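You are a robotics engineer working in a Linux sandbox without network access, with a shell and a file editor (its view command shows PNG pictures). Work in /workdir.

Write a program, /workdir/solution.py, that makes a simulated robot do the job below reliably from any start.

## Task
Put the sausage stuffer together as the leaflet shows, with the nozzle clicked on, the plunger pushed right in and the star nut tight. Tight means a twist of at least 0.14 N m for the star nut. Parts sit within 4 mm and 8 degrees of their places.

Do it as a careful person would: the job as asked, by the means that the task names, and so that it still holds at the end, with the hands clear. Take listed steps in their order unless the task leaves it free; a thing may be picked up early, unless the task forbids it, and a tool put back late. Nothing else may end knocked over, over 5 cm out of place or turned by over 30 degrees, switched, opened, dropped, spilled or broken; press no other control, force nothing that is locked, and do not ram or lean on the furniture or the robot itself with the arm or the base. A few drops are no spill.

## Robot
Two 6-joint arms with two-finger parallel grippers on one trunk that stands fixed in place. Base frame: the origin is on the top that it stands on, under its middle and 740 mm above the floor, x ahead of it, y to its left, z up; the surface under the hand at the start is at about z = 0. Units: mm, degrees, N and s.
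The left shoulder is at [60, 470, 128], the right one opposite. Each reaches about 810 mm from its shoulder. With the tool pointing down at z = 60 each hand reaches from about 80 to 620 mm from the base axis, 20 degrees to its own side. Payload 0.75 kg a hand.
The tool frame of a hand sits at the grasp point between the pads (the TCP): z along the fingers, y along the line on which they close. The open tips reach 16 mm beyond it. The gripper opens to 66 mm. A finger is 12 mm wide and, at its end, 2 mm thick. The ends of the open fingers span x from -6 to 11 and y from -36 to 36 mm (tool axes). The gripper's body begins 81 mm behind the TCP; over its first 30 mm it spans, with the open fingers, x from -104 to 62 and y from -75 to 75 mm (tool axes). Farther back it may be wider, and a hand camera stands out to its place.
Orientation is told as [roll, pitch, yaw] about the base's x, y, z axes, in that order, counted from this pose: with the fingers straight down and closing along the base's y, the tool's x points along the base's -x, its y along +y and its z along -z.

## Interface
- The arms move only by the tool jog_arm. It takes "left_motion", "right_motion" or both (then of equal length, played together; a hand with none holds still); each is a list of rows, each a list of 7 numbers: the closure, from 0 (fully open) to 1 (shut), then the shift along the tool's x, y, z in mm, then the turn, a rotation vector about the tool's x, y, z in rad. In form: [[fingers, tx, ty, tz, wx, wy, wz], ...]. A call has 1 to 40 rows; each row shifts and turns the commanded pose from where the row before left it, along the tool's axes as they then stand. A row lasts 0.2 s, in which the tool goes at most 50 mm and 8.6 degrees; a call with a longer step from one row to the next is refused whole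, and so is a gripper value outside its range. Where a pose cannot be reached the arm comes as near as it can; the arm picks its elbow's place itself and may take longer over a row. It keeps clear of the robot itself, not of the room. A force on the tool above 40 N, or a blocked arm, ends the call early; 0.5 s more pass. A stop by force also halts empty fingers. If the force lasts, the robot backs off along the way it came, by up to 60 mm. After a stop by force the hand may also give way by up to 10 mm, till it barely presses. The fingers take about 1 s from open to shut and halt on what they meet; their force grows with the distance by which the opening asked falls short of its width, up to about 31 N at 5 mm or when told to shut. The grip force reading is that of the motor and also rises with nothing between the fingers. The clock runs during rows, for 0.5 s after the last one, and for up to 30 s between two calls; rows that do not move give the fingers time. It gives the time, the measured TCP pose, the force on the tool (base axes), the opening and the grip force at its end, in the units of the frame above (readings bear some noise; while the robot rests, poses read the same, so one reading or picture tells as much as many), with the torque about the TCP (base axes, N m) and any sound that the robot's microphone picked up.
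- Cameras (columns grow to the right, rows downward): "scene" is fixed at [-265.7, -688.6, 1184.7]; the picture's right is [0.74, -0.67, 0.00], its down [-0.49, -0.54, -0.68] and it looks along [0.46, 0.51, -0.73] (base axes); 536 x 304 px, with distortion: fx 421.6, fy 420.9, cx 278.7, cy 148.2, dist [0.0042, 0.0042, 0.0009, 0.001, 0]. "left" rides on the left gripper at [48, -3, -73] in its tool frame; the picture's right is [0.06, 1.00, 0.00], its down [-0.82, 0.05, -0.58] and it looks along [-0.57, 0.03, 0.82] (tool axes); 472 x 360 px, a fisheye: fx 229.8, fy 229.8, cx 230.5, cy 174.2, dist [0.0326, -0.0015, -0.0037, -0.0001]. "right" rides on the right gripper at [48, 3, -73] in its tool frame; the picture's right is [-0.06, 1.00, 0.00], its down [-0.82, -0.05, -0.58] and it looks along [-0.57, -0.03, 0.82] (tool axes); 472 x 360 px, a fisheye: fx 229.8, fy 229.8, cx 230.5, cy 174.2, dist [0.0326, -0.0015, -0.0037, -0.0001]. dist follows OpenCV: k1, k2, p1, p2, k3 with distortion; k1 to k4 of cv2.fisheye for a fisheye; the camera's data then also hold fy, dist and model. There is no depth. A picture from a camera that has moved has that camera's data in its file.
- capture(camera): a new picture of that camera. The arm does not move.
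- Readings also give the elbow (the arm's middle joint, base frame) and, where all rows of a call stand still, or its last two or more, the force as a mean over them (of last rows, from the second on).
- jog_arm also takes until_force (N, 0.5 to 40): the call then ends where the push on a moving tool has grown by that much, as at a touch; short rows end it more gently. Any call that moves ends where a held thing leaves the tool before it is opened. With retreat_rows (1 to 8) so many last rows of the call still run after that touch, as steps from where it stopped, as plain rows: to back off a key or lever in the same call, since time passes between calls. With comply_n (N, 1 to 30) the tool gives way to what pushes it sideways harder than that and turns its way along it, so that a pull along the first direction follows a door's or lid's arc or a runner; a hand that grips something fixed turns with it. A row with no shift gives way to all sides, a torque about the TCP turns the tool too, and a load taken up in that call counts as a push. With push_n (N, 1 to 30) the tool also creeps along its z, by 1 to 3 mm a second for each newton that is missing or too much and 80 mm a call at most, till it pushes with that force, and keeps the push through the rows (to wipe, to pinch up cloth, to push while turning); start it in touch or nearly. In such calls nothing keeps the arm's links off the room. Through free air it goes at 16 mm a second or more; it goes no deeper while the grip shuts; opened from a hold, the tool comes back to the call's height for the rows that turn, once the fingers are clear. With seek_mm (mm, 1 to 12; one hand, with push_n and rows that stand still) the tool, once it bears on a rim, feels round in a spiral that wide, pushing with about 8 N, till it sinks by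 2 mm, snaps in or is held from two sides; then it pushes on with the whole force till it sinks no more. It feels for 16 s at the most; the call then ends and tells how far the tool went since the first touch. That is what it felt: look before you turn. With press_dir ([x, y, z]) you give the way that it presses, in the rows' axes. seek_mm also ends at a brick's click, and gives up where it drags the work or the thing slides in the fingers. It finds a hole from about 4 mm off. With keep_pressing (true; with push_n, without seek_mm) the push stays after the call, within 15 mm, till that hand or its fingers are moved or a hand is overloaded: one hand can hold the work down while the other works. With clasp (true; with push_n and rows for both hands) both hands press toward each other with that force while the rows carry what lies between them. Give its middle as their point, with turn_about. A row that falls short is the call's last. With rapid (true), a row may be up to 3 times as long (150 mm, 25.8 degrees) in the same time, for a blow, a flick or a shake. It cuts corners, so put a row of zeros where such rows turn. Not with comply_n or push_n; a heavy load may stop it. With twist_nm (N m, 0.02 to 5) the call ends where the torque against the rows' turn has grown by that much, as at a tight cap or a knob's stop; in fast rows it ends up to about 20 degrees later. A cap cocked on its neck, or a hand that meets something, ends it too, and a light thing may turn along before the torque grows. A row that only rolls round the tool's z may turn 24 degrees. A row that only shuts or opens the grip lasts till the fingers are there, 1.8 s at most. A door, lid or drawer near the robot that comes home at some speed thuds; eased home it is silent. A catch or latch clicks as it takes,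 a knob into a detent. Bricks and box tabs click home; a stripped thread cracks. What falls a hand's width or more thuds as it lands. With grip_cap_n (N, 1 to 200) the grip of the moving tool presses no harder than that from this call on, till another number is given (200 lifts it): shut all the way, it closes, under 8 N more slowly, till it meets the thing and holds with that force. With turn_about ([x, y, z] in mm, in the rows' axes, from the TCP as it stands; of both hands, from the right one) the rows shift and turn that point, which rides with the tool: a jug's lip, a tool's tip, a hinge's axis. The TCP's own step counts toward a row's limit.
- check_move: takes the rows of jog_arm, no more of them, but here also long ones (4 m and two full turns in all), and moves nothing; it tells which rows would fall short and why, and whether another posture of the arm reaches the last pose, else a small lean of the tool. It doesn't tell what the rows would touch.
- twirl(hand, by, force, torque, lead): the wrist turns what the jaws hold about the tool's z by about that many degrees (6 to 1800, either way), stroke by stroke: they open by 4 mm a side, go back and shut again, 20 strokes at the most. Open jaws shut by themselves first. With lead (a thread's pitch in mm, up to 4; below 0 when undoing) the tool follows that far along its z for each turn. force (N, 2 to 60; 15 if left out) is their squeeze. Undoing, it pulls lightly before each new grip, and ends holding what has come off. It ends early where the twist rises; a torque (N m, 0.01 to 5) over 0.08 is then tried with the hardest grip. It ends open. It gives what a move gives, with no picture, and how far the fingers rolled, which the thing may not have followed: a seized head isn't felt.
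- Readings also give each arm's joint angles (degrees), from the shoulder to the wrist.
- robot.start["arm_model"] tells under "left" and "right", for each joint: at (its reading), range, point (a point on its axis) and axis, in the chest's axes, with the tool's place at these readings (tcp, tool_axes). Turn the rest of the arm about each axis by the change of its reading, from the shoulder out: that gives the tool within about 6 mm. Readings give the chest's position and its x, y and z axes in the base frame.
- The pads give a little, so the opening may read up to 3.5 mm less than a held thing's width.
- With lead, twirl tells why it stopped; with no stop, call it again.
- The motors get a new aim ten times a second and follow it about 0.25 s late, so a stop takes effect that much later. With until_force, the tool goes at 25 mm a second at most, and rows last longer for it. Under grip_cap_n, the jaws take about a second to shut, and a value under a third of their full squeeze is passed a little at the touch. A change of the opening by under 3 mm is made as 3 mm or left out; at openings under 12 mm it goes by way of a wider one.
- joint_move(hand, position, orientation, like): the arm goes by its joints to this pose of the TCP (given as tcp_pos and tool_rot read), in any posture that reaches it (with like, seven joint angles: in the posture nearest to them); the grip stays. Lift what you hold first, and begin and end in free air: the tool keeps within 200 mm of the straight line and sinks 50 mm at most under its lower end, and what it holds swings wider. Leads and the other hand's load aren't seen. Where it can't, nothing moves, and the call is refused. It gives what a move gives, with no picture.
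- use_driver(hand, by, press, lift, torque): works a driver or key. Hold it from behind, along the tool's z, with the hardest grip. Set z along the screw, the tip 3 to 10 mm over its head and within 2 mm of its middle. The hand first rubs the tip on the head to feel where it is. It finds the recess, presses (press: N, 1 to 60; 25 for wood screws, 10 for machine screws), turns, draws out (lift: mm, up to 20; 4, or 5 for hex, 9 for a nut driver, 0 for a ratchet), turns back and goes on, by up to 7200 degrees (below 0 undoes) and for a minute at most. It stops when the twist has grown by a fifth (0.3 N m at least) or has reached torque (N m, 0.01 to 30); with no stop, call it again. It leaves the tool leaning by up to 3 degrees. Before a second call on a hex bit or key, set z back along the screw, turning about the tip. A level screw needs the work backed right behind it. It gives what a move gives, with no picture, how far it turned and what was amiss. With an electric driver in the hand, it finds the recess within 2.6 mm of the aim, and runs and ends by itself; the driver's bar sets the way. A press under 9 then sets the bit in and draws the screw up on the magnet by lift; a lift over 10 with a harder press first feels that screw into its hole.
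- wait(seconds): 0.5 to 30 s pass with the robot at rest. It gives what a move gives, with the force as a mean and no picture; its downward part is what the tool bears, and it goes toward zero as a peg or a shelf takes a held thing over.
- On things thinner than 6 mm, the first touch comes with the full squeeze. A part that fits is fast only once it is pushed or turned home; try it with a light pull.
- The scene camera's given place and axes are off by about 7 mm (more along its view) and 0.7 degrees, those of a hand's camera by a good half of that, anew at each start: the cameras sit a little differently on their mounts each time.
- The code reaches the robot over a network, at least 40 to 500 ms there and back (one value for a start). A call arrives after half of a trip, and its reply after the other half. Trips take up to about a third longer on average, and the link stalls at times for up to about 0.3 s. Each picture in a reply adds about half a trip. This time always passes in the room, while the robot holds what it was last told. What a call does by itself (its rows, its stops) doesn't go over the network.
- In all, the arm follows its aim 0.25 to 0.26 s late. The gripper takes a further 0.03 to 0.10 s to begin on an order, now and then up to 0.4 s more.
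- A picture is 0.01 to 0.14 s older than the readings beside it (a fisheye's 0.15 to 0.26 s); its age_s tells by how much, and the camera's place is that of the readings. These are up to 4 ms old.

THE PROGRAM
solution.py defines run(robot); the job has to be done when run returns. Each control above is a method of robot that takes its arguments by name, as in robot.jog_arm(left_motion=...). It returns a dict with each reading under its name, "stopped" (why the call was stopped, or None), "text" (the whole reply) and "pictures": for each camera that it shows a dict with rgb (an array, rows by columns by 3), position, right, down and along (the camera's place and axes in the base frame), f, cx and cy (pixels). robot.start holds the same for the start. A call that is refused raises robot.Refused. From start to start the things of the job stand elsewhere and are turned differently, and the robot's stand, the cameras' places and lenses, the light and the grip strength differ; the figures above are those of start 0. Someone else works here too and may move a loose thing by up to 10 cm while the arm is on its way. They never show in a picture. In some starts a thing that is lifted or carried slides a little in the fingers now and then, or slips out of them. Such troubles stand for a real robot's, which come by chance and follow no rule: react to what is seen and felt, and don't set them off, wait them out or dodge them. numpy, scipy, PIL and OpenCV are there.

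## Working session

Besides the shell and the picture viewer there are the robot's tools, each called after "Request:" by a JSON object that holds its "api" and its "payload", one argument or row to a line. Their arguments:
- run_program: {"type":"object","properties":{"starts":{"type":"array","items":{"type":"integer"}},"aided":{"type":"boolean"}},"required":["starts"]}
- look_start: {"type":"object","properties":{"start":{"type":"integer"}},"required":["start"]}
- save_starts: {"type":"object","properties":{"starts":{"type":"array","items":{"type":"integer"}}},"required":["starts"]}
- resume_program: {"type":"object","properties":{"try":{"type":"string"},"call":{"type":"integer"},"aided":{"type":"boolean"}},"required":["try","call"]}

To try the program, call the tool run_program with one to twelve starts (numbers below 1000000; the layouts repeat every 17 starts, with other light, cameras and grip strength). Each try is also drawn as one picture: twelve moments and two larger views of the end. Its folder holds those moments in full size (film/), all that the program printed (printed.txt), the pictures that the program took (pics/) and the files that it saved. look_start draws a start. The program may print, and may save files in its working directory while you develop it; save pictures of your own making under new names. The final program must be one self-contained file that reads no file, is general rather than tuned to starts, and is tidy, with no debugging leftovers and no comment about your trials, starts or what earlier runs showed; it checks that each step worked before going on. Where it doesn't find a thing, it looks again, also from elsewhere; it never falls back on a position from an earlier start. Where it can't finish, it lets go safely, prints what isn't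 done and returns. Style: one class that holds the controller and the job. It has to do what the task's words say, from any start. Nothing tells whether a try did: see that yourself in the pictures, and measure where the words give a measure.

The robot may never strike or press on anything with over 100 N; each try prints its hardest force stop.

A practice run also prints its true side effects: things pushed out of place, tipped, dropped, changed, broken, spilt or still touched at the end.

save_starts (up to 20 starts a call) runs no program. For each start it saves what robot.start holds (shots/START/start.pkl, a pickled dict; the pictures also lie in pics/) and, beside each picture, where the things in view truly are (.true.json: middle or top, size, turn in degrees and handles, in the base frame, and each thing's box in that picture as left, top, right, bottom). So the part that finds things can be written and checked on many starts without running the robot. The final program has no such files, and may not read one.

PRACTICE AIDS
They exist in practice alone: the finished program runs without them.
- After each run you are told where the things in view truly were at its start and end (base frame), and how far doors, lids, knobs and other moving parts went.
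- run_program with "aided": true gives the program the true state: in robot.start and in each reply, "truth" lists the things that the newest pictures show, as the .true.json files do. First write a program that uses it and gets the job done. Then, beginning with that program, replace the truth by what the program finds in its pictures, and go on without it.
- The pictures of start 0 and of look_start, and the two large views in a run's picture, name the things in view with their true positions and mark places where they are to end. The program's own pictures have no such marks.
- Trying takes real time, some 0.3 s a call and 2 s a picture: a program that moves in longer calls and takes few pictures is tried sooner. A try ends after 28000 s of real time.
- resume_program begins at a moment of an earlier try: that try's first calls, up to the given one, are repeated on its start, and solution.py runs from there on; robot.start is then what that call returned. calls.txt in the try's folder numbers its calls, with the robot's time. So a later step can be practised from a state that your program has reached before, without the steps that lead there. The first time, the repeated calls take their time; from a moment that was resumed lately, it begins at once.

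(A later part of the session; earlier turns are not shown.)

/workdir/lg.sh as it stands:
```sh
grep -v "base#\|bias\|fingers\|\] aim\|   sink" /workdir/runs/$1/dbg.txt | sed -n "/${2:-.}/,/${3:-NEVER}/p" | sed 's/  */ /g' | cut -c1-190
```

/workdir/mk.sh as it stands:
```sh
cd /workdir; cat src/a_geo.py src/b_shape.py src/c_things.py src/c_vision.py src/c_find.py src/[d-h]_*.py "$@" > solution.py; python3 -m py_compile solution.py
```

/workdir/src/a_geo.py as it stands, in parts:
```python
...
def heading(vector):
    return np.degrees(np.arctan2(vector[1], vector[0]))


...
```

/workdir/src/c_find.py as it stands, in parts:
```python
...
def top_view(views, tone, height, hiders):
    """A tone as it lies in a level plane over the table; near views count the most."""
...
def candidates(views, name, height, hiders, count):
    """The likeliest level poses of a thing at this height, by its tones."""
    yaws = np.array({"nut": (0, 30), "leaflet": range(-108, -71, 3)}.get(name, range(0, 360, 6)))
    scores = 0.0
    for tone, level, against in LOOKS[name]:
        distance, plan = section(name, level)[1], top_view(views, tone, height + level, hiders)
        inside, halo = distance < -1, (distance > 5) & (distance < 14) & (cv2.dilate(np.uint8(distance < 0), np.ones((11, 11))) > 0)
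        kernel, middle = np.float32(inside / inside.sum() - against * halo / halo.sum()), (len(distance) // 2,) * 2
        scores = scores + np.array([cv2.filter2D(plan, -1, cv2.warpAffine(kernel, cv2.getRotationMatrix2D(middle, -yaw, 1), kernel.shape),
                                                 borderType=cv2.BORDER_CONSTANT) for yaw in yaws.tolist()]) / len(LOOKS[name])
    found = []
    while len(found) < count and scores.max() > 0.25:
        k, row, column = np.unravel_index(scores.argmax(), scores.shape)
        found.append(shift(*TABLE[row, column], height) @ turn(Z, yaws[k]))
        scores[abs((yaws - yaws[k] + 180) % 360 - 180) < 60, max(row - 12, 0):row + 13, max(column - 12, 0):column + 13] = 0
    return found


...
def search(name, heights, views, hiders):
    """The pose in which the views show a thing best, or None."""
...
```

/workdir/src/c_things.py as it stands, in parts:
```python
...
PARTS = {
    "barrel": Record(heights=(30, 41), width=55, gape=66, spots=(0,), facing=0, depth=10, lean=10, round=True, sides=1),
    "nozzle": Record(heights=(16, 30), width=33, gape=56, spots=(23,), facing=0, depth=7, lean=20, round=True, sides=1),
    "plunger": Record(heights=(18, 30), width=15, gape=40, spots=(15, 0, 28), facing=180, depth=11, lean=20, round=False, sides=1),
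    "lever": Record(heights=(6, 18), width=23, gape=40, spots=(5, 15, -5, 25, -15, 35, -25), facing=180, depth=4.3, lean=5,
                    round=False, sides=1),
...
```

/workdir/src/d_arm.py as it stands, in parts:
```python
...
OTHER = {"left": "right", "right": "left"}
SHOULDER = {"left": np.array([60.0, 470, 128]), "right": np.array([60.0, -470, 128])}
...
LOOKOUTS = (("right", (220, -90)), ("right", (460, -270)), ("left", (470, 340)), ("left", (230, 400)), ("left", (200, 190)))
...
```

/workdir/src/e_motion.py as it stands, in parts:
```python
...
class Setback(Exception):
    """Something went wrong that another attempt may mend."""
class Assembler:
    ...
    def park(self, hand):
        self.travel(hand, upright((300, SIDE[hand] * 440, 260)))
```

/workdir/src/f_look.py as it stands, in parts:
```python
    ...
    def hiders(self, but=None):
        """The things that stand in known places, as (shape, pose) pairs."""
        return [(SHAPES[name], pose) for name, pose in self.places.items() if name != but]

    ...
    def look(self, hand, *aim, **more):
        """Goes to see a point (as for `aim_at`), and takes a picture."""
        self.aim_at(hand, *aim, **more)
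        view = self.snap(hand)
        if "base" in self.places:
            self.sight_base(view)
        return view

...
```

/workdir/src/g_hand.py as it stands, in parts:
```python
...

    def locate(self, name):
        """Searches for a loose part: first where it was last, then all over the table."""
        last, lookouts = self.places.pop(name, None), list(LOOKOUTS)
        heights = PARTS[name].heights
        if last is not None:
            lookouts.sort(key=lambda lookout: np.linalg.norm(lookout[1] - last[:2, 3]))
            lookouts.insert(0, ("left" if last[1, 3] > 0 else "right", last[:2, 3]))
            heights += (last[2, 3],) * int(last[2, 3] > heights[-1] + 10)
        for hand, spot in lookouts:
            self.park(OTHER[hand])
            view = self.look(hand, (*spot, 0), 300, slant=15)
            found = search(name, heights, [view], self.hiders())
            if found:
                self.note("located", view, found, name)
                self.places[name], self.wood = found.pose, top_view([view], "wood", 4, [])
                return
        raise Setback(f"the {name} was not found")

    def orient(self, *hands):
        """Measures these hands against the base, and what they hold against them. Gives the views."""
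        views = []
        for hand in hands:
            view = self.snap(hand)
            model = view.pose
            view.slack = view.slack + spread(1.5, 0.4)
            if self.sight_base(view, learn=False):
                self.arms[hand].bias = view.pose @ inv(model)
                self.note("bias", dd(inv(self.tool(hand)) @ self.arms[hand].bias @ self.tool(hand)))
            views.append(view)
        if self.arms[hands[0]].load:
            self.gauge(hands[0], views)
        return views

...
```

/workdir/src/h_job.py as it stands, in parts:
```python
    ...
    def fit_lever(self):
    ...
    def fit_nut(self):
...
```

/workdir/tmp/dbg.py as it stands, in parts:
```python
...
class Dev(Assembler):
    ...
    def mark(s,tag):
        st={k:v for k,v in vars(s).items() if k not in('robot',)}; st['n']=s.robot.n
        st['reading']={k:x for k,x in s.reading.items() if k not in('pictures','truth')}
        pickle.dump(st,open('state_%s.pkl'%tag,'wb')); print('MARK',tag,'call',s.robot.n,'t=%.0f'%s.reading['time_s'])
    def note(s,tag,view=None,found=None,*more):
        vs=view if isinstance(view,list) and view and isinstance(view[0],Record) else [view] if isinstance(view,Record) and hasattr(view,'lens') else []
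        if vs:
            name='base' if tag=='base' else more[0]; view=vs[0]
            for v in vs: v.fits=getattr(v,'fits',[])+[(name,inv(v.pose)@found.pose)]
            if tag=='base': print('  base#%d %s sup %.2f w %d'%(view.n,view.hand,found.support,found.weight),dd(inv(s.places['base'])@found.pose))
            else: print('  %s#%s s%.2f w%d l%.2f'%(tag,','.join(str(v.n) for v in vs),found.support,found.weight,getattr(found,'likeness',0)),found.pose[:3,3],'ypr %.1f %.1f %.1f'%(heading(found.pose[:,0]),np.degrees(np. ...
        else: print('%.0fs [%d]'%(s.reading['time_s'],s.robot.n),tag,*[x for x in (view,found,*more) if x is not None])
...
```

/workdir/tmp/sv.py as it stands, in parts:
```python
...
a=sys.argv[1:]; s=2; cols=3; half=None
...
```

```bash
cd /workdir && cat src/h_job.py; cat tmp/dbg.py tmp/x3.py tmp/emb.py
```

```text
    # ------------------------------------------------------------ the job

    def seat(self, name):
        return self.places["base"] @ SEATS[name]

    def fit_barrel(self):
        """Lowers the barrel with its shoulder sliding down the front cradle, so that its collar passes outside."""
        hand, seat = "left", self.seat("barrel")
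        arm, neck = self.arms[hand], (-57, 0, 0)
        self.fetch("barrel", hand, [seat, shift(z=60) @ seat])
        seat = self.seat("barrel")
        self.travel(hand, seat @ shift(5, 0, 72) @ inv(arm.grip))
        self.orient(hand)
        self.bring(hand, seat @ shift(5, 0, 55), within=(1.5, 3))
        self.bring(hand, seat @ shift(2, 0, 30), neck)
        self.orient(hand)
        arm.touching = True
        self.glide(hand, seat @ shift(-2, 0, 29) @ inv(arm.grip), speed=5)
        self.note("down", dd(self.held(hand, seat)), self.reading[hand + "_force"])
        self.sink(hand, apply(arm.grip, neck), seat[2, 3] + 18, 4, -2 * seat[:3, 0])
        self.orient(hand)
        self.note("down", dd(self.held(hand, seat)), self.reading[hand + "_force"])
        self.glide(hand, seat @ shift(0, 0, 4) @ inv(arm.grip), speed=5)
        self.note("down", dd(self.held(hand, seat)), self.reading[hand + "_force"])
        self.sink(hand, arm.grip[:3, 3], seat[2, 3] - 3, 4)
        self.orient(hand)
        self.note("down", dd(self.held(hand, seat)), self.reading[hand + "_force"])
        self.release(hand)
        self.measure("barrel", self.orient(hand), spread(2, (0.1, 1.5, 1)))

    def fit_nozzle(self):
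        hand, seat = "left", self.seat("nozzle")
        arm, mouth = self.arms[hand], (42.5, 0, 0)
        self.fetch("nozzle", hand, [seat, seat @ shift(-30, 0, 30)])
        seat = self.seat("nozzle")
        self.travel(hand, seat @ shift(-45, 0, 25) @ inv(arm.grip))
        self.orient(hand)
        self.bring(hand, seat @ shift(-26, 0, 0), mouth, (1, 1))
        self.orient(hand)
        self.bring(hand, seat @ shift(-19, 0, 0), mouth, (0.9, 0.9))
        arm.touching = True
        for force in (2, 4, 7, 10, 14, 18, 22, 26, 30):
            depth = self.held(hand, seat)[0, 3]
            self.press(hand, seat @ shift(min(depth + 2, 0)) @ inv(arm.grip), apply(arm.grip, mouth), force * seat[:3, 0] - force / 10 * Z)
            self.note("push", force, dd(self.held(hand, seat)), self.reading[hand + "_force"])
            if "heard: snap" in self.reading["text"]:
                break
        self.release(hand)
        views = self.orient(hand)
        self.measure("barrel", views, spread(1.5, (0.1, 0.7, 0.7)))
        self.measure("nozzle", views, spread(2.5, (0.1, 1.5, 1.5)))

    def fit_plunger(self):
        hand, watcher, seat = "right", "left", self.seat("plunger")
        arm, head, entry = self.arms[hand], (-108, 0, 0), shift(133, 0, 0.7)
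        self.fetch("plunger", hand, [seat @ entry @ shift(z=50), seat @ entry @ shift(-55)])
        self.mark("plungerheld")
        seat = self.seat("plunger")
        entry = seat @ entry
        self.travel(hand, entry @ shift(z=65) @ inv(arm.grip))
        self.orient(hand)
        self.bring(hand, entry @ shift(z=45), within=(1.5, 3))
        self.aim_at(watcher, apply(entry, (-100, 0, 0)), 210, heading(seat[:, 0]) + 70, 45)
        self.orient(hand, watcher)
        self.bring(hand, entry @ shift(z=18), (-68, 0, 0))
        self.sink(hand, apply(arm.grip, (-68, 0, 0)), seat[2, 3] + 4, 3)
        arm.touching = False
        self.bring(hand, entry, head, (1.2, 1.2))
        self.orient(hand, watcher)
        self.bring(hand, entry @ shift(-4), head, (1.2, 1.2))
        for depth in (10, 17, 27, 40):
            self.glide(hand, entry @ shift(-depth) @ inv(arm.grip), speed=5)
            self.note("slide", depth, dd(self.held(hand, entry)), self.reading[hand + "_force"])
        self.orient(hand, watcher)
        self.note("in", dd(self.held(hand, seat)), self.reading[hand + "_force"])
        self.release(hand)
        self.measure("plunger", self.orient(hand, watcher), spread((3, 1, 1), 1.5))
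        self.park(watcher)
        self.mark("plungerhalf")
        self.push_plunger()

    def push_plunger(self):
        """Pushes the plunger right in, with the fingers against the end of its rod."""
        hand, seat = "right", self.seat("plunger")
        arm, pusher = self.arms[hand], upright((108, 0, -6), 180, 22) @ shift(1.3, 0, -16)
        out = (inv(seat) @ self.places["plunger"])[0, 3]
        self.travel(hand, seat @ shift(out + 15, 0, 45) @ pusher)
        self.orient(hand)
        self.fingers(hand, 6)
        self.glide(hand, seat @ shift(out + 10) @ pusher, speed=12)
        self.settle(hand, seat @ shift(out + 10) @ pusher, TIP, (1.5, 1.5))
        for depth in np.linspace(out, 1, int(out / 25) + 2):
            self.glide(hand, seat @ shift(depth) @ pusher, speed=8)
            self.note("shove", depth, dd(inv(seat) @ self.tool(hand) @ inv(pusher)), self.reading[hand + "_force"])
        arm.touching = True
        for force in (4, 8):
            self.press(hand, seat @ shift(-1) @ pusher, TIP, -force * seat[:3, 0])
            self.note("shove", force, dd(inv(seat) @ self.tool(hand) @ inv(pusher)), self.reading[hand + "_force"])
        self.places["plunger"] = seat
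        self.press(hand, self.tool(hand), TIP, np.zeros(3))
        arm.touching = False
        self.glide(hand, seat @ shift(15) @ pusher, speed=10)
        self.glide(hand, seat @ shift(15, 0, 45) @ pusher, speed=15)
        self.fingers(hand, OPENING)
        self.measure("plunger", self.orient(hand), spread((6, 0.5, 0.5), (1.5, 0.3, 0.3)))

    def over_stud(self, hand, seat, mouth):
        """Lines the mouth of the held part's hole up just over the stud, by the cameras of both hands."""
        tip = apply(self.places["base"], STUD)
        hover = shift(z=tip[2] - apply(seat, mouth)[2]) @ seat
        for height, within in ((10, (1, 2)), (4, (0.4, 1.5)), (4, (0.3, 1.5)), (4, (0.3, 1.5))):
            self.bring(hand, shift(z=height) @ hover, mouth, within)
            self.orient(hand, OTHER[hand])
            miss = apply(self.tool(hand) @ self.arms[hand].grip, mouth) - tip
            self.note("over", miss)
            if np.hypot(*miss[:2]) < 0.6 and 1 < miss[2] < 7:
                break
        return tip

    def fit_lever(self):
        hand, watcher, seat = "left", "right", self.seat("lever")
        arm = self.arms[hand]
        self.fetch("lever", hand, [seat, shift(z=50) @ seat])
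        self.mark("leverheld")
        base = self.places["base"]
        seat = base @ lever_seat(apply(inv(base) @ self.places["plunger"], PIN))
        self.travel(hand, shift(z=65) @ seat @ inv(arm.grip))
        self.orient(hand)
        self.bring(hand, shift(z=40) @ seat, HOLE, (1.5, 3))
        self.aim_at(watcher, apply(base, STUD), 190, heading(seat[:, 0]) - 90, 50)
        self.orient(hand, watcher)
        tilted = seat @ shift(*HOLE) @ turn(Y, -2) @ shift(*-HOLE)
        for attempt in range(4):
            tip = self.over_stud(hand, tilted, HOLE)
            self.mark("leverover")
            self.sink(hand, apply(arm.grip, HOLE), tip[2] - 7, 3)
            self.orient(hand, watcher)
            miss = apply(self.tool(hand) @ arm.grip, HOLE) - tip
            self.note("on", miss)
            if miss[2] < -3:
                break
            arm.touching = False
        self.sink(hand, arm.grip[:3, 3], seat[2, 3] + 1, 3)
        self.orient(hand, watcher)
        self.note("down", dd(self.held(hand, seat)), self.reading[hand + "_force"])
        self.release(hand, 34)
        self.measure("lever", self.orient(hand, watcher), spread((1.5, 2, 4), (3, 3, 1.5)))
        self.park(watcher)

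    def fit_nut(self):
        stud = apply(self.places["base"], STUD)
        hand = min(SIDE, key=lambda hand: np.linalg.norm(stud - SHOULDER[hand]))
        arm, watcher = self.arms[hand], OTHER[hand]
        seat = shift(*self.seat("nut")[:3, 3]) @ turn(Z, heading(stud - SHOULDER[hand]))
        self.fetch("nut", hand, [shift(z=20) @ seat @ turn(Z, swing) for swing in (-35, 35)])
        self.mark("nutheld")
        seat = shift(*self.seat("nut")[:3, 3]) @ turn(Z, heading(stud - SHOULDER[hand]) + 30)
        self.travel(hand, shift(z=60) @ seat @ inv(arm.grip))
        self.orient(hand)
        self.bring(hand, shift(z=35) @ seat, HUB, (1.5, 3))
        self.aim_at(watcher, stud, 190, heading(stud - SHOULDER[watcher]), 60)
        self.orient(hand, watcher)
        self.over_stud(hand, seat, HUB)
        self.mark("nutover")


import pickle, time as _time, base64, zlib, traceback
np.set_printoptions(suppress=True,linewidth=200,precision=1)
def dd(T): return untwist(T)*[1,1,1,57.3,57.3,57.3]
import builtins
_out=open('dbg.txt','w')
def print(*a,**k): builtins.print(*[round(float(x),2) if isinstance(x,(float,np.floating)) else x for x in a],**k,file=_out); _out.flush()
class Proxy:
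    def __init__(s,r): s._r=r; s.n=0; s.start=r.start; s.Refused=r.Refused; s.calls=[]
    def __getattr__(s,k):
        f=getattr(s._r,k)
        def g(**a):
            r=f(**a); s.n+=1
            s.calls.append((s.n,k,a,{q:x for q,x in r.items() if q not in('pictures','truth')}))
            extra=[l for l in r['text'].split('\n') if not l.startswith(('time_s','left_','right_','chest','left joints','right joints'))]
            if (extra and k!='capture') or r['stopped']: print('   [%d] TEXT'%s.n,r['stopped'],extra)
            return r
        return g
class Dev(Assembler):
    log=[]
    def __init__(s,robot):
        super().__init__(Proxy(robot))
        if 'STATE' in globals():
            st=pickle.loads(zlib.decompress(base64.b64decode(STATE))); s.robot.n=st.pop('n'); vars(s).update(st)
            s.reading=s.robot._r.start
            if 'left_tcp_pos' not in s.reading: s.reading=st['reading']
    def mark(s,tag):
        st={k:v for k,v in vars(s).items() if k not in('robot',)}; st['n']=s.robot.n
        st['reading']={k:x for k,x in s.reading.items() if k not in('pictures','truth')}
        pickle.dump(st,open('state_%s.pkl'%tag,'wb')); print('MARK',tag,'call',s.robot.n,'t=%.0f'%s.reading['time_s'])
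    def note(s,tag,view=None,found=None,*more):
        vs=view if isinstance(view,list) and view and isinstance(view[0],Record) else [view] if isinstance(view,Record) and hasattr(view,'lens') else []
        if vs:
            name='base' if tag=='base' else more[0]; view=vs[0]
            for v in vs: v.fits=getattr(v,'fits',[])+[(name,inv(v.pose)@found.pose)]
            if tag=='base': print('  base#%d %s sup %.2f w %d'%(view.n,view.hand,found.support,found.weight),dd(inv(s.places['base'])@found.pose))
            else: print('  %s#%s s%.2f w%d l%.2f'%(tag,','.join(str(v.n) for v in vs),found.support,found.weight,getattr(found,'likeness',0)),found.pose[:3,3],'ypr %.1f %.1f %.1f'%(heading(found.pose[:,0]),np.degrees(np.arcsin(found.pose[2,0])),np.degrees(np.arcsin(found.pose[2,1]))),*more)
        else: print('%.0fs [%d]'%(s.reading['time_s'],s.robot.n),tag,*[x for x in (view,found,*more) if x is not None])
    def snap(s,hand):
        v=super().snap(hand); v.n=len(s.log); v.reading={k:x for k,x in s.reading.items() if k!='pictures'}; v.places=dict(s.places)
        v.arms=pickle.loads(pickle.dumps(s.arms)); s.log.append(v); return v
    def dump(s):
        for v in s.log: v.colour=v.light=v.edge_maps=v.tones=None
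        pickle.dump(dict(views=s.log,places=s.places,arms=s.arms,calls=s.robot.calls),open('log.pkl','wb'))
def run(robot):
    a=Dev(robot); t=_time.process_time()
    try: script(a)
    except Exception: print(traceback.format_exc()); builtins.print(traceback.format_exc()[-300:])
    finally: a.dump(); print('cpu',_time.process_time()-t)
def script(a):
    a.find_base(); a.survey(); a.mark('survey')
    a.fit_barrel(); a.mark('barrel')
    a.fit_nozzle(); a.mark('nozzle')
    a.fit_plunger(); a.mark('plunger')
    a.fit_lever(); a.mark('lever')
    a.fit_nut()
import sys,zlib,base64,pickle
raw=open(sys.argv[1],'rb').read()
open('/workdir/tmp/state.py','w').write('STATE=%r\n'%base64.b64encode(zlib.compress(raw)).decode()); print('call',pickle.loads(raw)['n'])
```

```bash
cd /workdir && sed -i 's/distance < -1/distance < -0.5/g' src/c_find.py && grep -n "distance < -0.5" src/c_find.py | cut -c1-80 && python3 tmp/emb.py runs/017_start0/state_plunger.pkl && cat > tmp/x4.py <<'E'
def script(a):
    a.fit_lever(); a.mark('lever')
    a.fit_nut()
E
sh mk.sh tmp/state.py tmp/dbg.py tmp/x4.py; cat tmp/sv.py; ls runs/017_start0
```

```text
87:        inside, halo = distance < -0.5, (distance > 5) & (distance < 14) & (c
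107:        pixels = project(view, apply(inv(view.pose) @ found.pose, points[dis
call 302
# usage: sv.py run idx... ; draws logged views with their fits
exec(open('/workdir/tmp/dev.py').read())
a=sys.argv[1:]; s=2; cols=3; half=None
while a[0][0]=='-':
    if a[0]=='-s': s=int(a[1])
    if a[0]=='-c': cols=int(a[1])
    if a[0]=='-w': half=[int(x) for x in a[1].split(',')]
    a=a[2:]
ims=[]
for x in a:
    if 'start' in x: d=pickle.load(open(f'/workdir/runs/{x}/log.pkl','rb')); continue
    raw=x.endswith('r'); v=d['views'][int(x.rstrip('r'))]
    im=draw(v,[] if raw else [(SHAPES[n],v.pose@T) for n,T in dict(getattr(v,'fits',[])).items()],s,mask=not raw)
    if half: im=np.ascontiguousarray(im[half[1]*s:half[3]*s,half[0]*s:half[2]*s])
    cv2.putText(im,x,(5,18),0,.6,(0,255,255),2); ims.append(im)
mont(ims,'/workdir/tmp/a.png',min(cols,len(ims)))
calls.txt
dbg.txt
film
film.png
log.pkl
pics
printed.txt
solution.py
state_barrel.pkl
state_nozzle.pkl
state_plunger.pkl
state_plungerhalf.pkl
state_plungerheld.pkl
state_survey.pkl
```

Request:
{"api": "resume_program", "payload": {
  "try": "017_start0",
  "call": 302,
  "aided": true
}}

```text
start 0: the program ran to its end; ended at 447 s after 15 calls; force stops 0; side effects: none; picture: runs/018_start0/film.png
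truly, at the start (base frame, mm): stuffer barrel middle [273.0, 259.0, 42.0], turned 10.0 degrees; plunger middle [308.0, -132.0, 33.0], turned -83.0 degrees; stuffer lever middle [570.0, -306.0, 8.0], turned -90.0 degrees; sausage nozzle middle [446.0, 379.0, 30.0], turned -141.0 degrees; star nut middle [448.0, 276.0, 11.0], turned 154.0 degrees; plunger rest middle [307.0, -124.0, 14.0], turned -83.0 degrees; barrel rest middle [269.0, 260.0, 15.0], turned -80.0 degrees; nozzle rest middle [444.0, 374.0, 13.0], turned -121.0 degrees; lever rest middle [561.0, -272.0, 8.0], turned 180.0 degrees; leaflet middle [703.0, 117.0, 133.0], turned -89.0 degrees
truly, at the end (base frame, mm): stuffer barrel middle [420.0, 119.0, 68.0], turned -1.0 degrees; plunger middle [420.0, 59.0, 68.0], turned -90.0 degrees; stuffer lever middle [570.0, -306.0, 8.0], turned -90.0 degrees; sausage nozzle middle [420.0, 225.0, 68.0], turned 1.0 degrees; star nut middle [448.0, 276.0, 11.0], turned 154.0 degrees; lever rest middle [561.0, -272.0, 8.0], turned 180.0 degrees; plunger rest middle [307.0, -124.0, 14.0], turned -83.0 degrees; nozzle rest middle [444.0, 374.0, 13.0], turned -121.0 degrees; barrel rest middle [269.0, 261.0, 15.0], turned -80.0 degrees; leaflet middle [703.0, 117.0, 133.0], turned -89.0 degrees
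ine 1044, in pick
    self.spot(name, hand, spread((6, 5, 5), (0.1 if part.round else 3, 2, 3)))
    ~~~~~~~~~^^^^^^^^^^^^^^^^^^^^^^^^^^^^^^^^^^^^^^^^^^^^^^^^^^^^^^^^^^^^^^^^^
  File "solution.py", line 1034, in spot
    raise Setback(f"the {name} has moved")
<run_path>.Setback: the lever has moved
```

```bash
cd /workdir && sh lg.sh 018_start0 | head -20; python3 tmp/sv.py -c 2 018_start0 0 1
```

```text
 located#0 s0.75 w36 l0.97 [ 557.6 -239.9 17.2] ypr -94.6 1.0 4.6 lever
440s [313] relay 2.57 [220. -60. 6. 0. 0. 45.]
440s [313] plan 0.16 [ 2.1 0. 12.4 -179.8 0. 7.9] [ 2.1 0. 12.4 -179.8 0. 7.9]
 spot#3 s0.54 w79 l0.58 [ 568.9 -238. 7.8] ypr -90.6 3.4 6.6 lever
Traceback (most recent call last):
 File "solution.py", line 1360, in run
 try: script(a)
 ~~~~~~^^^
 File "solution.py", line 1364, in script
 a.fit_lever(); a.mark('lever')
 ~~~~~~~~~~~^^
 File "solution.py", line 1270, in fit_lever
 self.fetch("lever", hand, [seat, shift(z=50) @ seat])
 ~~~~~~~~~~^^^^^^^^^^^^^^^^^^^^^^^^^^^^^^^^^^^^^^^^^^^
 File "solution.py", line 1135, in fetch
 self.set_down(name, other, plan, self.free_spot(name, {hand: holds[0].hold, other: plan.hold}))
 ~~~~~~~~~~~~~^^^^^^^^^^^^^^^^^^^^^^^^^^^^^^^^^^^^^^^^^^^^^^^^^^^^^^^^^^^^^^^^^^^^^^^^^^^^^^^^^^
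 File "solution.py", line 1139, in set_down
 self.pick(name, hand, plan)
 ~~~~~~~~~^^^^^^^^^^^^^^^^^^
```

View /workdir/tmp/a.png

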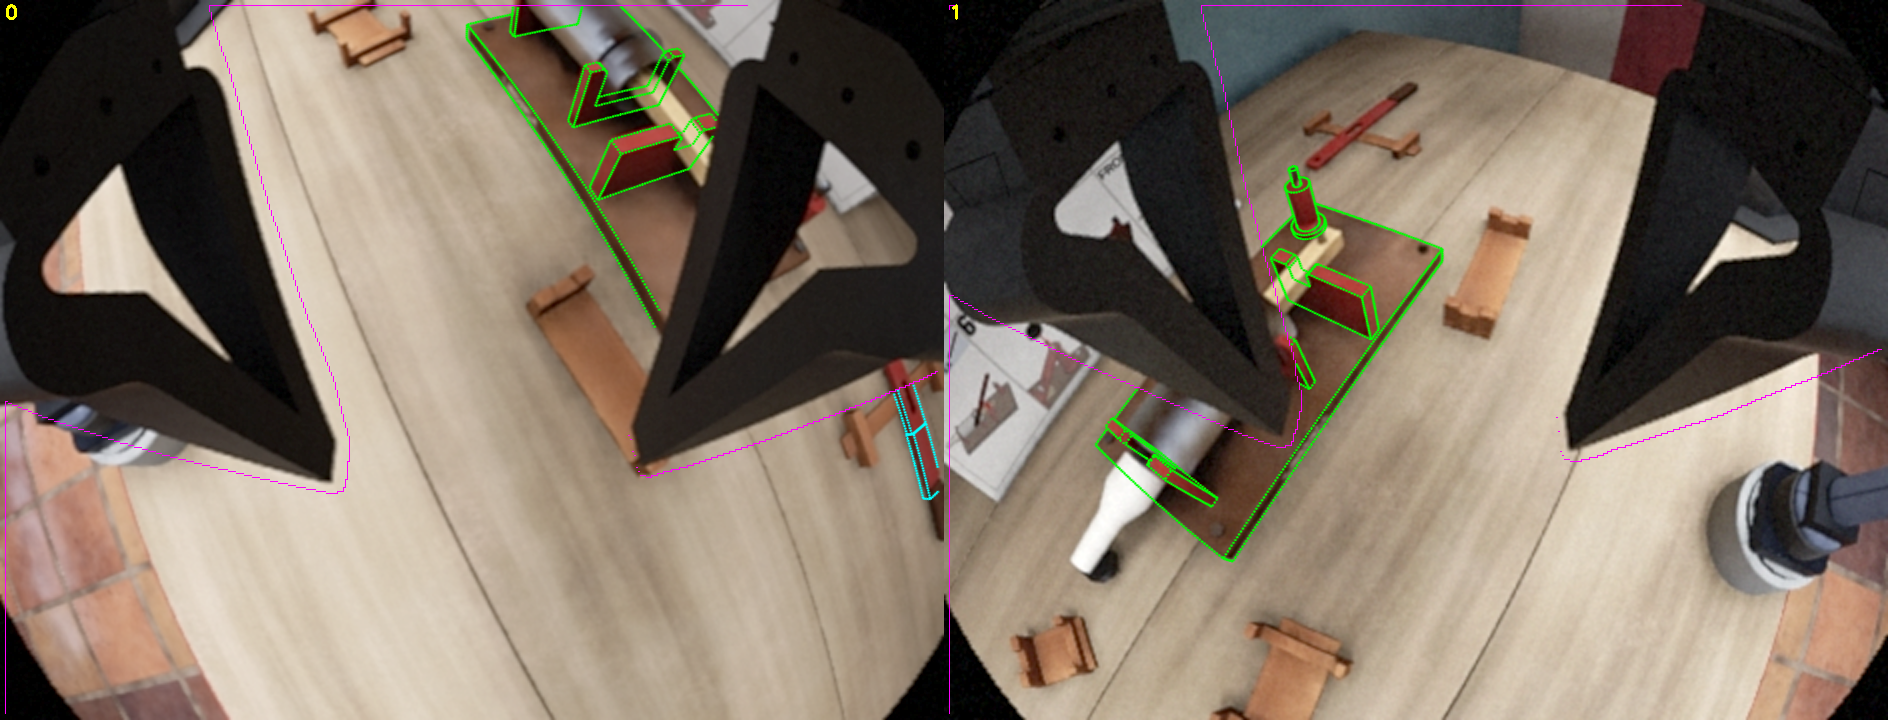

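```bash
cd /workdir && python3 - <<'E'
import re
p='src/g_hand.py'; s=open(p).read()
a=s.index('    def locate(self, name):'); b=s.index('    def orient(self')
s=s[:a]+'''    def locate(self, name):
        """Searches for a loose part, first where it was last, till it shows in the middle of a picture."""
        hint, lookouts, heights = self.places.pop(name, None), list(LOOKOUTS), PARTS[name].heights
        if hint is not None:
            lookouts.sort(key=lambda lookout: np.linalg.norm(lookout[1] - hint[:2, 3]))
            heights += (hint[2, 3],) * int(hint[2, 3] > heights[-1] + 10)
        for _ in range(2 * len(lookouts)):
            if hint is not None:
                hand, spot = "left" if hint[1, 3] > 0 else "right", hint[:2, 3]
                yaw = heading(hint[:, 0] * np.sign(hint[:3, 0] @ (hint[:3, 3] - SHOULDER[hand])))
            elif lookouts:
                (hand, spot), yaw = lookouts.pop(0), None
            else:
                break
            self.park(OTHER[hand])
            view = self.look(hand, (*spot, 0), 300, yaw if PARTS[name].sides == 1 else None, 15)
            found = search(name, heights, [view], self.hiders())
            hint = found.pose if found else None
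            if found:
                self.note("located", view, found, name)
            if found and np.linalg.norm(hint[:2, 3] - spot) < 40:
                self.places[name], self.wood = hint, top_view([view], "wood", 4, [])
                return
        raise Setback(f"the {name} was not found")

'''+s[b:]
open(p,'w').write(s)
E
sh mk.sh tmp/state.py tmp/dbg.py tmp/x4.py
```

```text
(no output)
```

Request:
{"api": "resume_program", "payload": {
  "try": "017_start0",
  "call": 302,
  "aided": true
}}

```text
start 0: the program ran to its end; ended at 697 s after 207 calls; force stops 0; side effects: st nozzle is still touched; picture: runs/019_start0/film.png
truly, at the start (base frame, mm): stuffer barrel middle [273.0, 259.0, 42.0], turned 10.0 degrees; plunger middle [308.0, -132.0, 33.0], turned -83.0 degrees; stuffer lever middle [570.0, -306.0, 8.0], turned -90.0 degrees; sausage nozzle middle [446.0, 379.0, 30.0], turned -141.0 degrees; star nut middle [448.0, 276.0, 11.0], turned 154.0 degrees; plunger rest middle [307.0, -124.0, 14.0], turned -83.0 degrees; barrel rest middle [269.0, 260.0, 15.0], turned -80.0 degrees; nozzle rest middle [444.0, 374.0, 13.0], turned -121.0 degrees; lever rest middle [561.0, -272.0, 8.0], turned 180.0 degrees; leaflet middle [703.0, 117.0, 133.0], turned -89.0 degrees
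truly, at the end (base frame, mm): stuffer barrel middle [420.0, 118.0, 68.0], turned 0.0 degrees; plunger middle [420.0, 57.0, 68.0], turned -90.0 degrees; stuffer lever middle [401.0, -21.0, 78.0], turned 144.0 degrees; sausage nozzle middle [419.0, 225.0, 66.0], turned 123.0 degrees; star nut middle [448.0, 276.0, 11.0], turned 154.0 degrees; nozzle rest middle [444.0, 374.0, 13.0], turned -121.0 degrees; barrel rest middle [269.0, 261.0, 15.0], turned -80.0 degrees; leaflet middle [703.0, 117.0, 133.0], turned -89.0 degrees; meat basin middle [680.0, 580.0, 36.0], turned -90.0 degrees; lever rest middle [561.0, -272.0, 8.0], turned 180.0 degrees; plunger rest middle [307.0, -124.0, 14.0], turned -83.0 degrees
ion.py", line 1057, in pick
    self.spot(name, hand, spread(2, (0.1 if part.round else 1.5, 1, 1.5)))
    ~~~~~~~~~^^^^^^^^^^^^^^^^^^^^^^^^^^^^^^^^^^^^^^^^^^^^^^^^^^^^^^^^^^^^^
  File "solution.py", line 1041, in spot
    raise Setback(f"the {name} has moved")
<run_path>.Setback: the nut has moved
```

```bash
cd /workdir && sh lg.sh $(ls runs | tail -1) | head -120
```

```text
 located#0 s0.78 w37 l0.97 [ 557.6 -240.9 17.2] ypr -94.5 0.9 4.4 lever
 located#1 s0.93 w174 l0.84 [ 568.8 -304.5 6.9] ypr -90.1 -0.1 1.4 lever
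 located#2 s0.79 w139 l0.82 [ 569.4 -302.4 9.8] ypr -89.3 2.1 7.6 lever
455s [319] relay 2.57 [220. -45. 6. 0. 0. 45.]
455s [319] plan 0.01 [ 2.1 0. 12.4 -179.8 0. 7.9] [ 2.1 0. 12.4 -179.8 0. 7.9]
 spot#5 s0.96 w137 l0.93 [ 568.5 -306. 8.3] ypr -90.1 -0.1 2.3 lever
 spot#6 s0.97 w155 l0.93 [ 568.8 -306. 8.2] ypr -90.0 -0.3 2.1 lever
 spot#7 s0.96 w169 l0.93 [ 568.4 -305.8 8.1] ypr -90.0 -0.3 2.7 lever
484s [345] shut 23.5 30.8 [-0.4 -0.3 -0.2 0.1 -0.2 0.1]
 gauge#8 s0.94 w134 l0.00 [ 568.5 -305.8 66.7] ypr -90.1 -0.4 2.5 lever 23.5 [ 0.3 -0.9 -0. -0.1 0.1 0.2]
 gauge#9 s0.95 w138 l0.00 [216.8 -43.3 74.5] ypr 45.5 0.6 -0.4 lever 23.5 [-1.2 2.4 -0. -0.2 -0.1 -0. ]
500s [354] bring [ 0. -0.3 0.4 0.2 0. 0. ] [ 0. -0.3 0.4] [0.1, 0.9, -0.1]
502s [355] bring [-0.5 -0.8 1.2 0.2 -0.1 0.1] [-0.5 -0.8 1.2] [0.6, -0.3, 0.3]
504s [358] laid [-3. -1.6 -0.3 -0.1 0.6 0.2]
 located#10 s0.94 w167 l0.82 [220.6 -47.6 4. ] ypr 44.7 1.5 3.0 lever
521s [366] plan 2.67 [ 5.7 -0. 13.6 -177.3 0. 31.3] [ 5.7 -0. 13.6 -177.3 0. 31.3]
 spot#11 s0.97 w122 l0.93 [221. -48. 6.3] ypr 44.6 1.4 2.4 lever
 spot#12 s0.95 w142 l0.93 [220.9 -48.7 6.1] ypr 44.6 1.3 2.1 lever
 spot#13 s0.91 w163 l0.93 [221.1 -48.5 5.9] ypr 44.6 1.2 1.4 lever
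559s [392] shut 23.5 30.6 [ 0.2 -1.5 1.2 0.7 0. 0.6]
 gauge#14 s0.89 w135 l0.00 [218.9 -44.9 52.5] ypr 44.0 1.3 1.8 lever 23.5 [-0.5 -0.6 -0.3 -1. 0.3 -0.2]
MARK leverheld call 395 t=562
 gauge#15 s0.87 w132 l0.00 [399.8 -21.4 148.2] ypr 144.1 -0.3 0.0 lever 23.5 [-0.3 0.1 -0.1 0.1 -0.1 -0.1]
575s [403] bring [ 0.1 0.5 -2.1 -0.1 -0.3 0.1] [ 0.1 0.3 -2.7] [1.8, -2.7, -0.1]
 gauge#16,17 s0.86 w203 l0.00 [398.7 -19.5 113.9] ypr 143.7 0.3 -0.1 lever 23.5 [-0.2 -0.2 0.3 -0.1 0. 0.1]
587s [411] bring [ 0.7 -0.1 -1.2 0.2 -0.2 -0.2] [ 0.7 0.2 -1.6] [-2.5, 3.2, -1.7]
 gauge#18,19 s0.86 w206 l0.00 [399. -19.6 110. ] ypr 143.6 2.2 0.4 lever 23.5 [-0.2 -0.1 0. 0. -0. -0. ]
590s [415] over [-0.6 0.5 8.5]
599s [425] bring [ 1.3 0.6 -2.2 -0.1 -0.5 0. ] [ 1.4 0.5 -3.1] [-3.2, 3.7, -2.4]
 gauge#20,21 s0.85 w206 l0.00 [398. -20.1 103. ] ypr 143.8 2.5 -0.1 lever 23.5 [ 0.1 -0.2 -0. 0. 0. 0. ]
602s [429] over [-1.4 0.3 0.9]
610s [439] bring [ 0.1 0.3 0. -0. -0.4 0.1] [ 0.1 -0. -0.7] [-1.7, 4.0, -3.3]
 gauge#22,23 s0.84 w204 l0.00 [399.1 -20.4 105.1] ypr 143.8 2.3 0.2 lever 23.5 [ 0.6 0.2 -0.5 0.2 0. -0.1]
613s [443] over [-0.3 -0. 3.4]
MARK leverover call 443 t=613
 gauge#24,25 s0.83 w198 l0.00 [398.6 -20.7 96. ] ypr 144.0 2.9 0.0 lever 23.5 [-0.1 0. 0.3 -0.1 0.3 0.1]
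621s [453] on [-0.7 -0. -6.9]
 gauge#26,27 s0.83 w187 l0.00 [399.6 -21.8 80.5] ypr 143.7 0.2 -0.1 lever 23.5 [-0.2 -0.2 0.5 0.1 3.7 -0.3]
632s [467] down [-1.2 1.1 2.5 -0.1 -0.2 -0. ] [0.0, 0.9, 7.1]
 part#28,29 s0.82 w198 l0.00 [399.4 -21.2 78.7] ypr 143.7 -0.2 -0.5 lever [-0.7 1.1 0.7 -0.5 0.3 0.1]
MARK lever call 476 t=649
 located#30 s0.92 w30 l0.98 [446.5 275.6 10.5] ypr 3.7 0.2 -0.1 nut
669s [487] relay 2.51 [205. 90. 11. 0. 0. 150.]
669s [487] plan 0.0 [ 0.8 0. 12.7 0. 165. 0. ] [ 0.4 0.6 12.7 -83.3 144.3 11. ]
 spot#33 s0.79 w42 l0.97 [446.5 275.5 10.2] ypr 3.8 -0.3 1.0 nut
 spot#34 s0.75 w42 l0.90 [446.8 275.8 9.8] ypr 3.9 -0.4 1.0 nut
 spot#35 s0.00 w0 l0.00 [446.8 275.8 9.8] ypr 3.9 -0.4 1.0 nut
Traceback (most recent call last):
 File "solution.py", line 1367, in run
 try: script(a)
 ~~~~~~^^^
 File "solution.py", line 1372, in script
 a.fit_nut()
 ~~~~~~~~~^^
 File "solution.py", line 1309, in fit_nut
 self.fetch("nut", hand, [shift(z=20) @ seat @ turn(Z, swing) for swing in (-35, 35)])
 ~~~~~~~~~~^^^^^^^^^^^^^^^^^^^^^^^^^^^^^^^^^^^^^^^^^^^^^^^^^^^^^^^^^^^^^^^^^^^^^^^^^^^
 File "solution.py", line 1142, in fetch
 self.set_down(name, other, plan, self.free_spot(name, {hand: holds[0].hold, other: plan.hold}))
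 ~~~~~~~~~~~~~^^^^^^^^^^^^^^^^^^^^^^^^^^^^^^^^^^^^^^^^^^^^^^^^^^^^^^^^^^^^^^^^^^^^^^^^^^^^^^^^^^
 File "solution.py", line 1146, in set_down
 self.pick(name, hand, plan)
 ~~~~~~~~~^^^^^^^^^^^^^^^^^^
 File "solution.py", line 1057, in pick
 self.spot(name, hand, spread(2, (0.1 if part.round else 1.5, 1, 1.5)))
 ~~~~~~~~~^^^^^^^^^^^^^^^^^^^^^^^^^^^^^^^^^^^^^^^^^^^^^^^^^^^^^^^^^^^^^
 File "solution.py", line 1041, in spot
 raise Setback(f"the {name} has moved")
<run_path>.Setback: the nut has moved

cpu 33.64
```

```bash
cd /workdir && python3 tmp/sv.py -c 3 -s 1 019_start0 28 29 30 33 34 35; grep -n "" runs/019_start0/dbg.txt | tail -45 | head -24 | cut -c1-150
```

```text
96:632s [467] bias [-0.7 -0.4  1.2  0.  -0.  -0.1]
97:  gauge#26,27 s0.83 w187 l0.00 [399.6 -21.8  80.5] ypr 143.7 0.2 -0.1 lever 23.5 [-0.2 -0.2  0.5  0.1  3.7 -0.3]
98:632s [467] down [-1.2  1.1  2.5 -0.1 -0.2 -0. ] [0.0, 0.9, 7.1]
99:  base#28 left sup 0.79 w 200 [ 0.3  0.5 -0.6 -0.2 -0.1 -0.1]
100:641s [473] bias [ 0.6 -0.6 -0.5 -0.2 -0.1 -0. ]
101:  base#29 right sup 0.64 w 228 [ 1.4  0.4  1.1 -0.  -0.1 -0.1]
102:642s [475] bias [-0.6 -0.5  1.8  0.  -0.1 -0.1]
103:  part#28,29 s0.82 w198 l0.00 [399.4 -21.2  78.7] ypr 143.7 -0.2 -0.5 lever [-0.7  1.1  0.7 -0.5  0.3  0.1]
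104:MARK lever call 476 t=649
105:649s [476] aim 0 10 300.0
106:  base#30 left sup 0.85 w 54 [-0.4  0.4  0.2  0.1  0.   0. ]
107:  located#30 s0.92 w30 l0.98 [446.5 275.6  10.5] ypr 3.7 0.2 -0.1 nut
108:654s [480] aim 0 30 380.0
109:  base#31 left sup 0.80 w 188 [-0.3 -0.5  0.1 -0.  -0.   0. ]
110:664s [484] aim 0 30 380.0
111:  base#32 right sup 0.82 w 163 [ 0.5  0.2  0.4  0.  -0.2 -0.1]
112:669s [487] relay 2.51 [205.  90.  11.   0.   0. 150.]
113:669s [487] plan 0.0 [  0.8   0.   12.7   0.  165.    0. ] [  0.4   0.6  12.7 -83.3 144.3  11. ]
114:  spot#33 s0.79 w42 l0.97 [446.5 275.5  10.2] ypr 3.8 -0.3 1.0 nut
115:  spot#34 s0.75 w42 l0.90 [446.8 275.8   9.8] ypr 3.9 -0.4 1.0 nut
116:  spot#35 s0.00 w0 l0.00 [446.8 275.8   9.8] ypr 3.9 -0.4 1.0 nut
117:Traceback (most recent call last):
118:  File "solution.py", line 1367, in run
119:    try: script(a)
```

View /workdir/tmp/a.png

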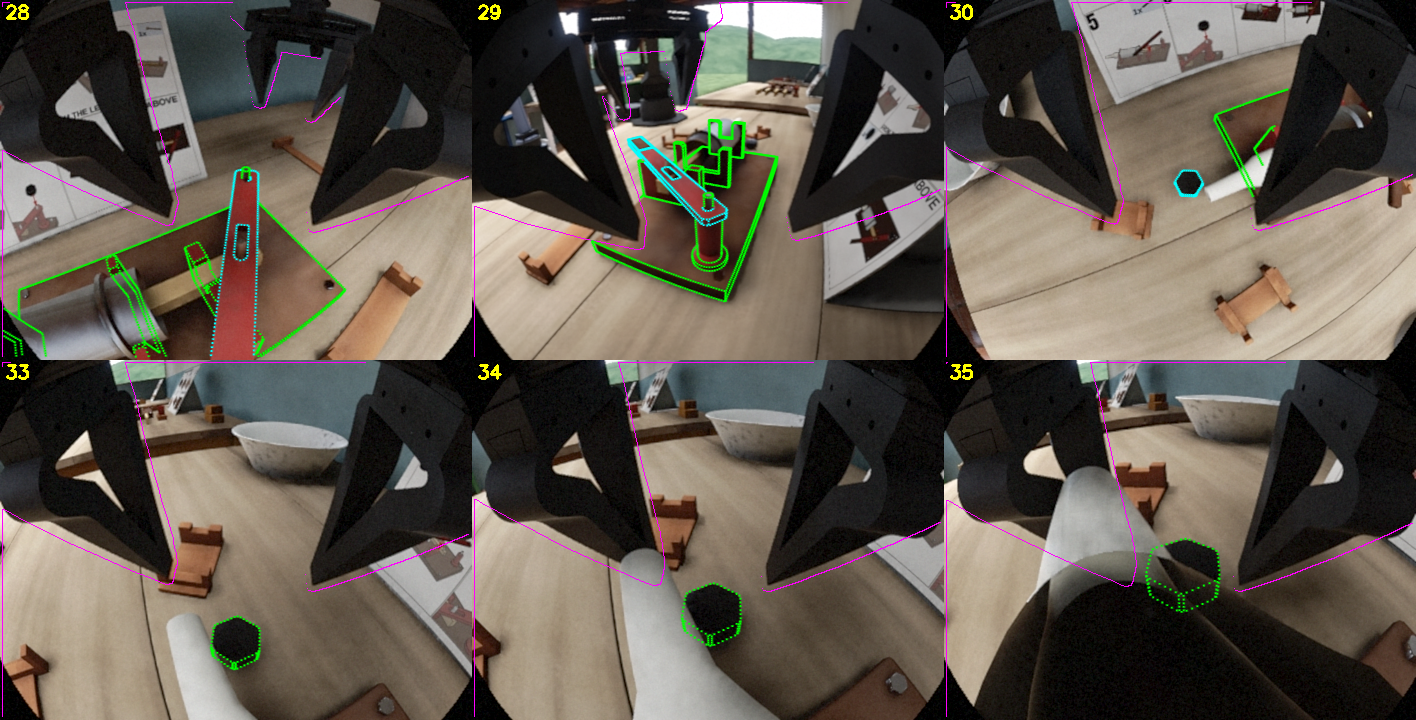

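View /workdir/runs/019_start0/film.png

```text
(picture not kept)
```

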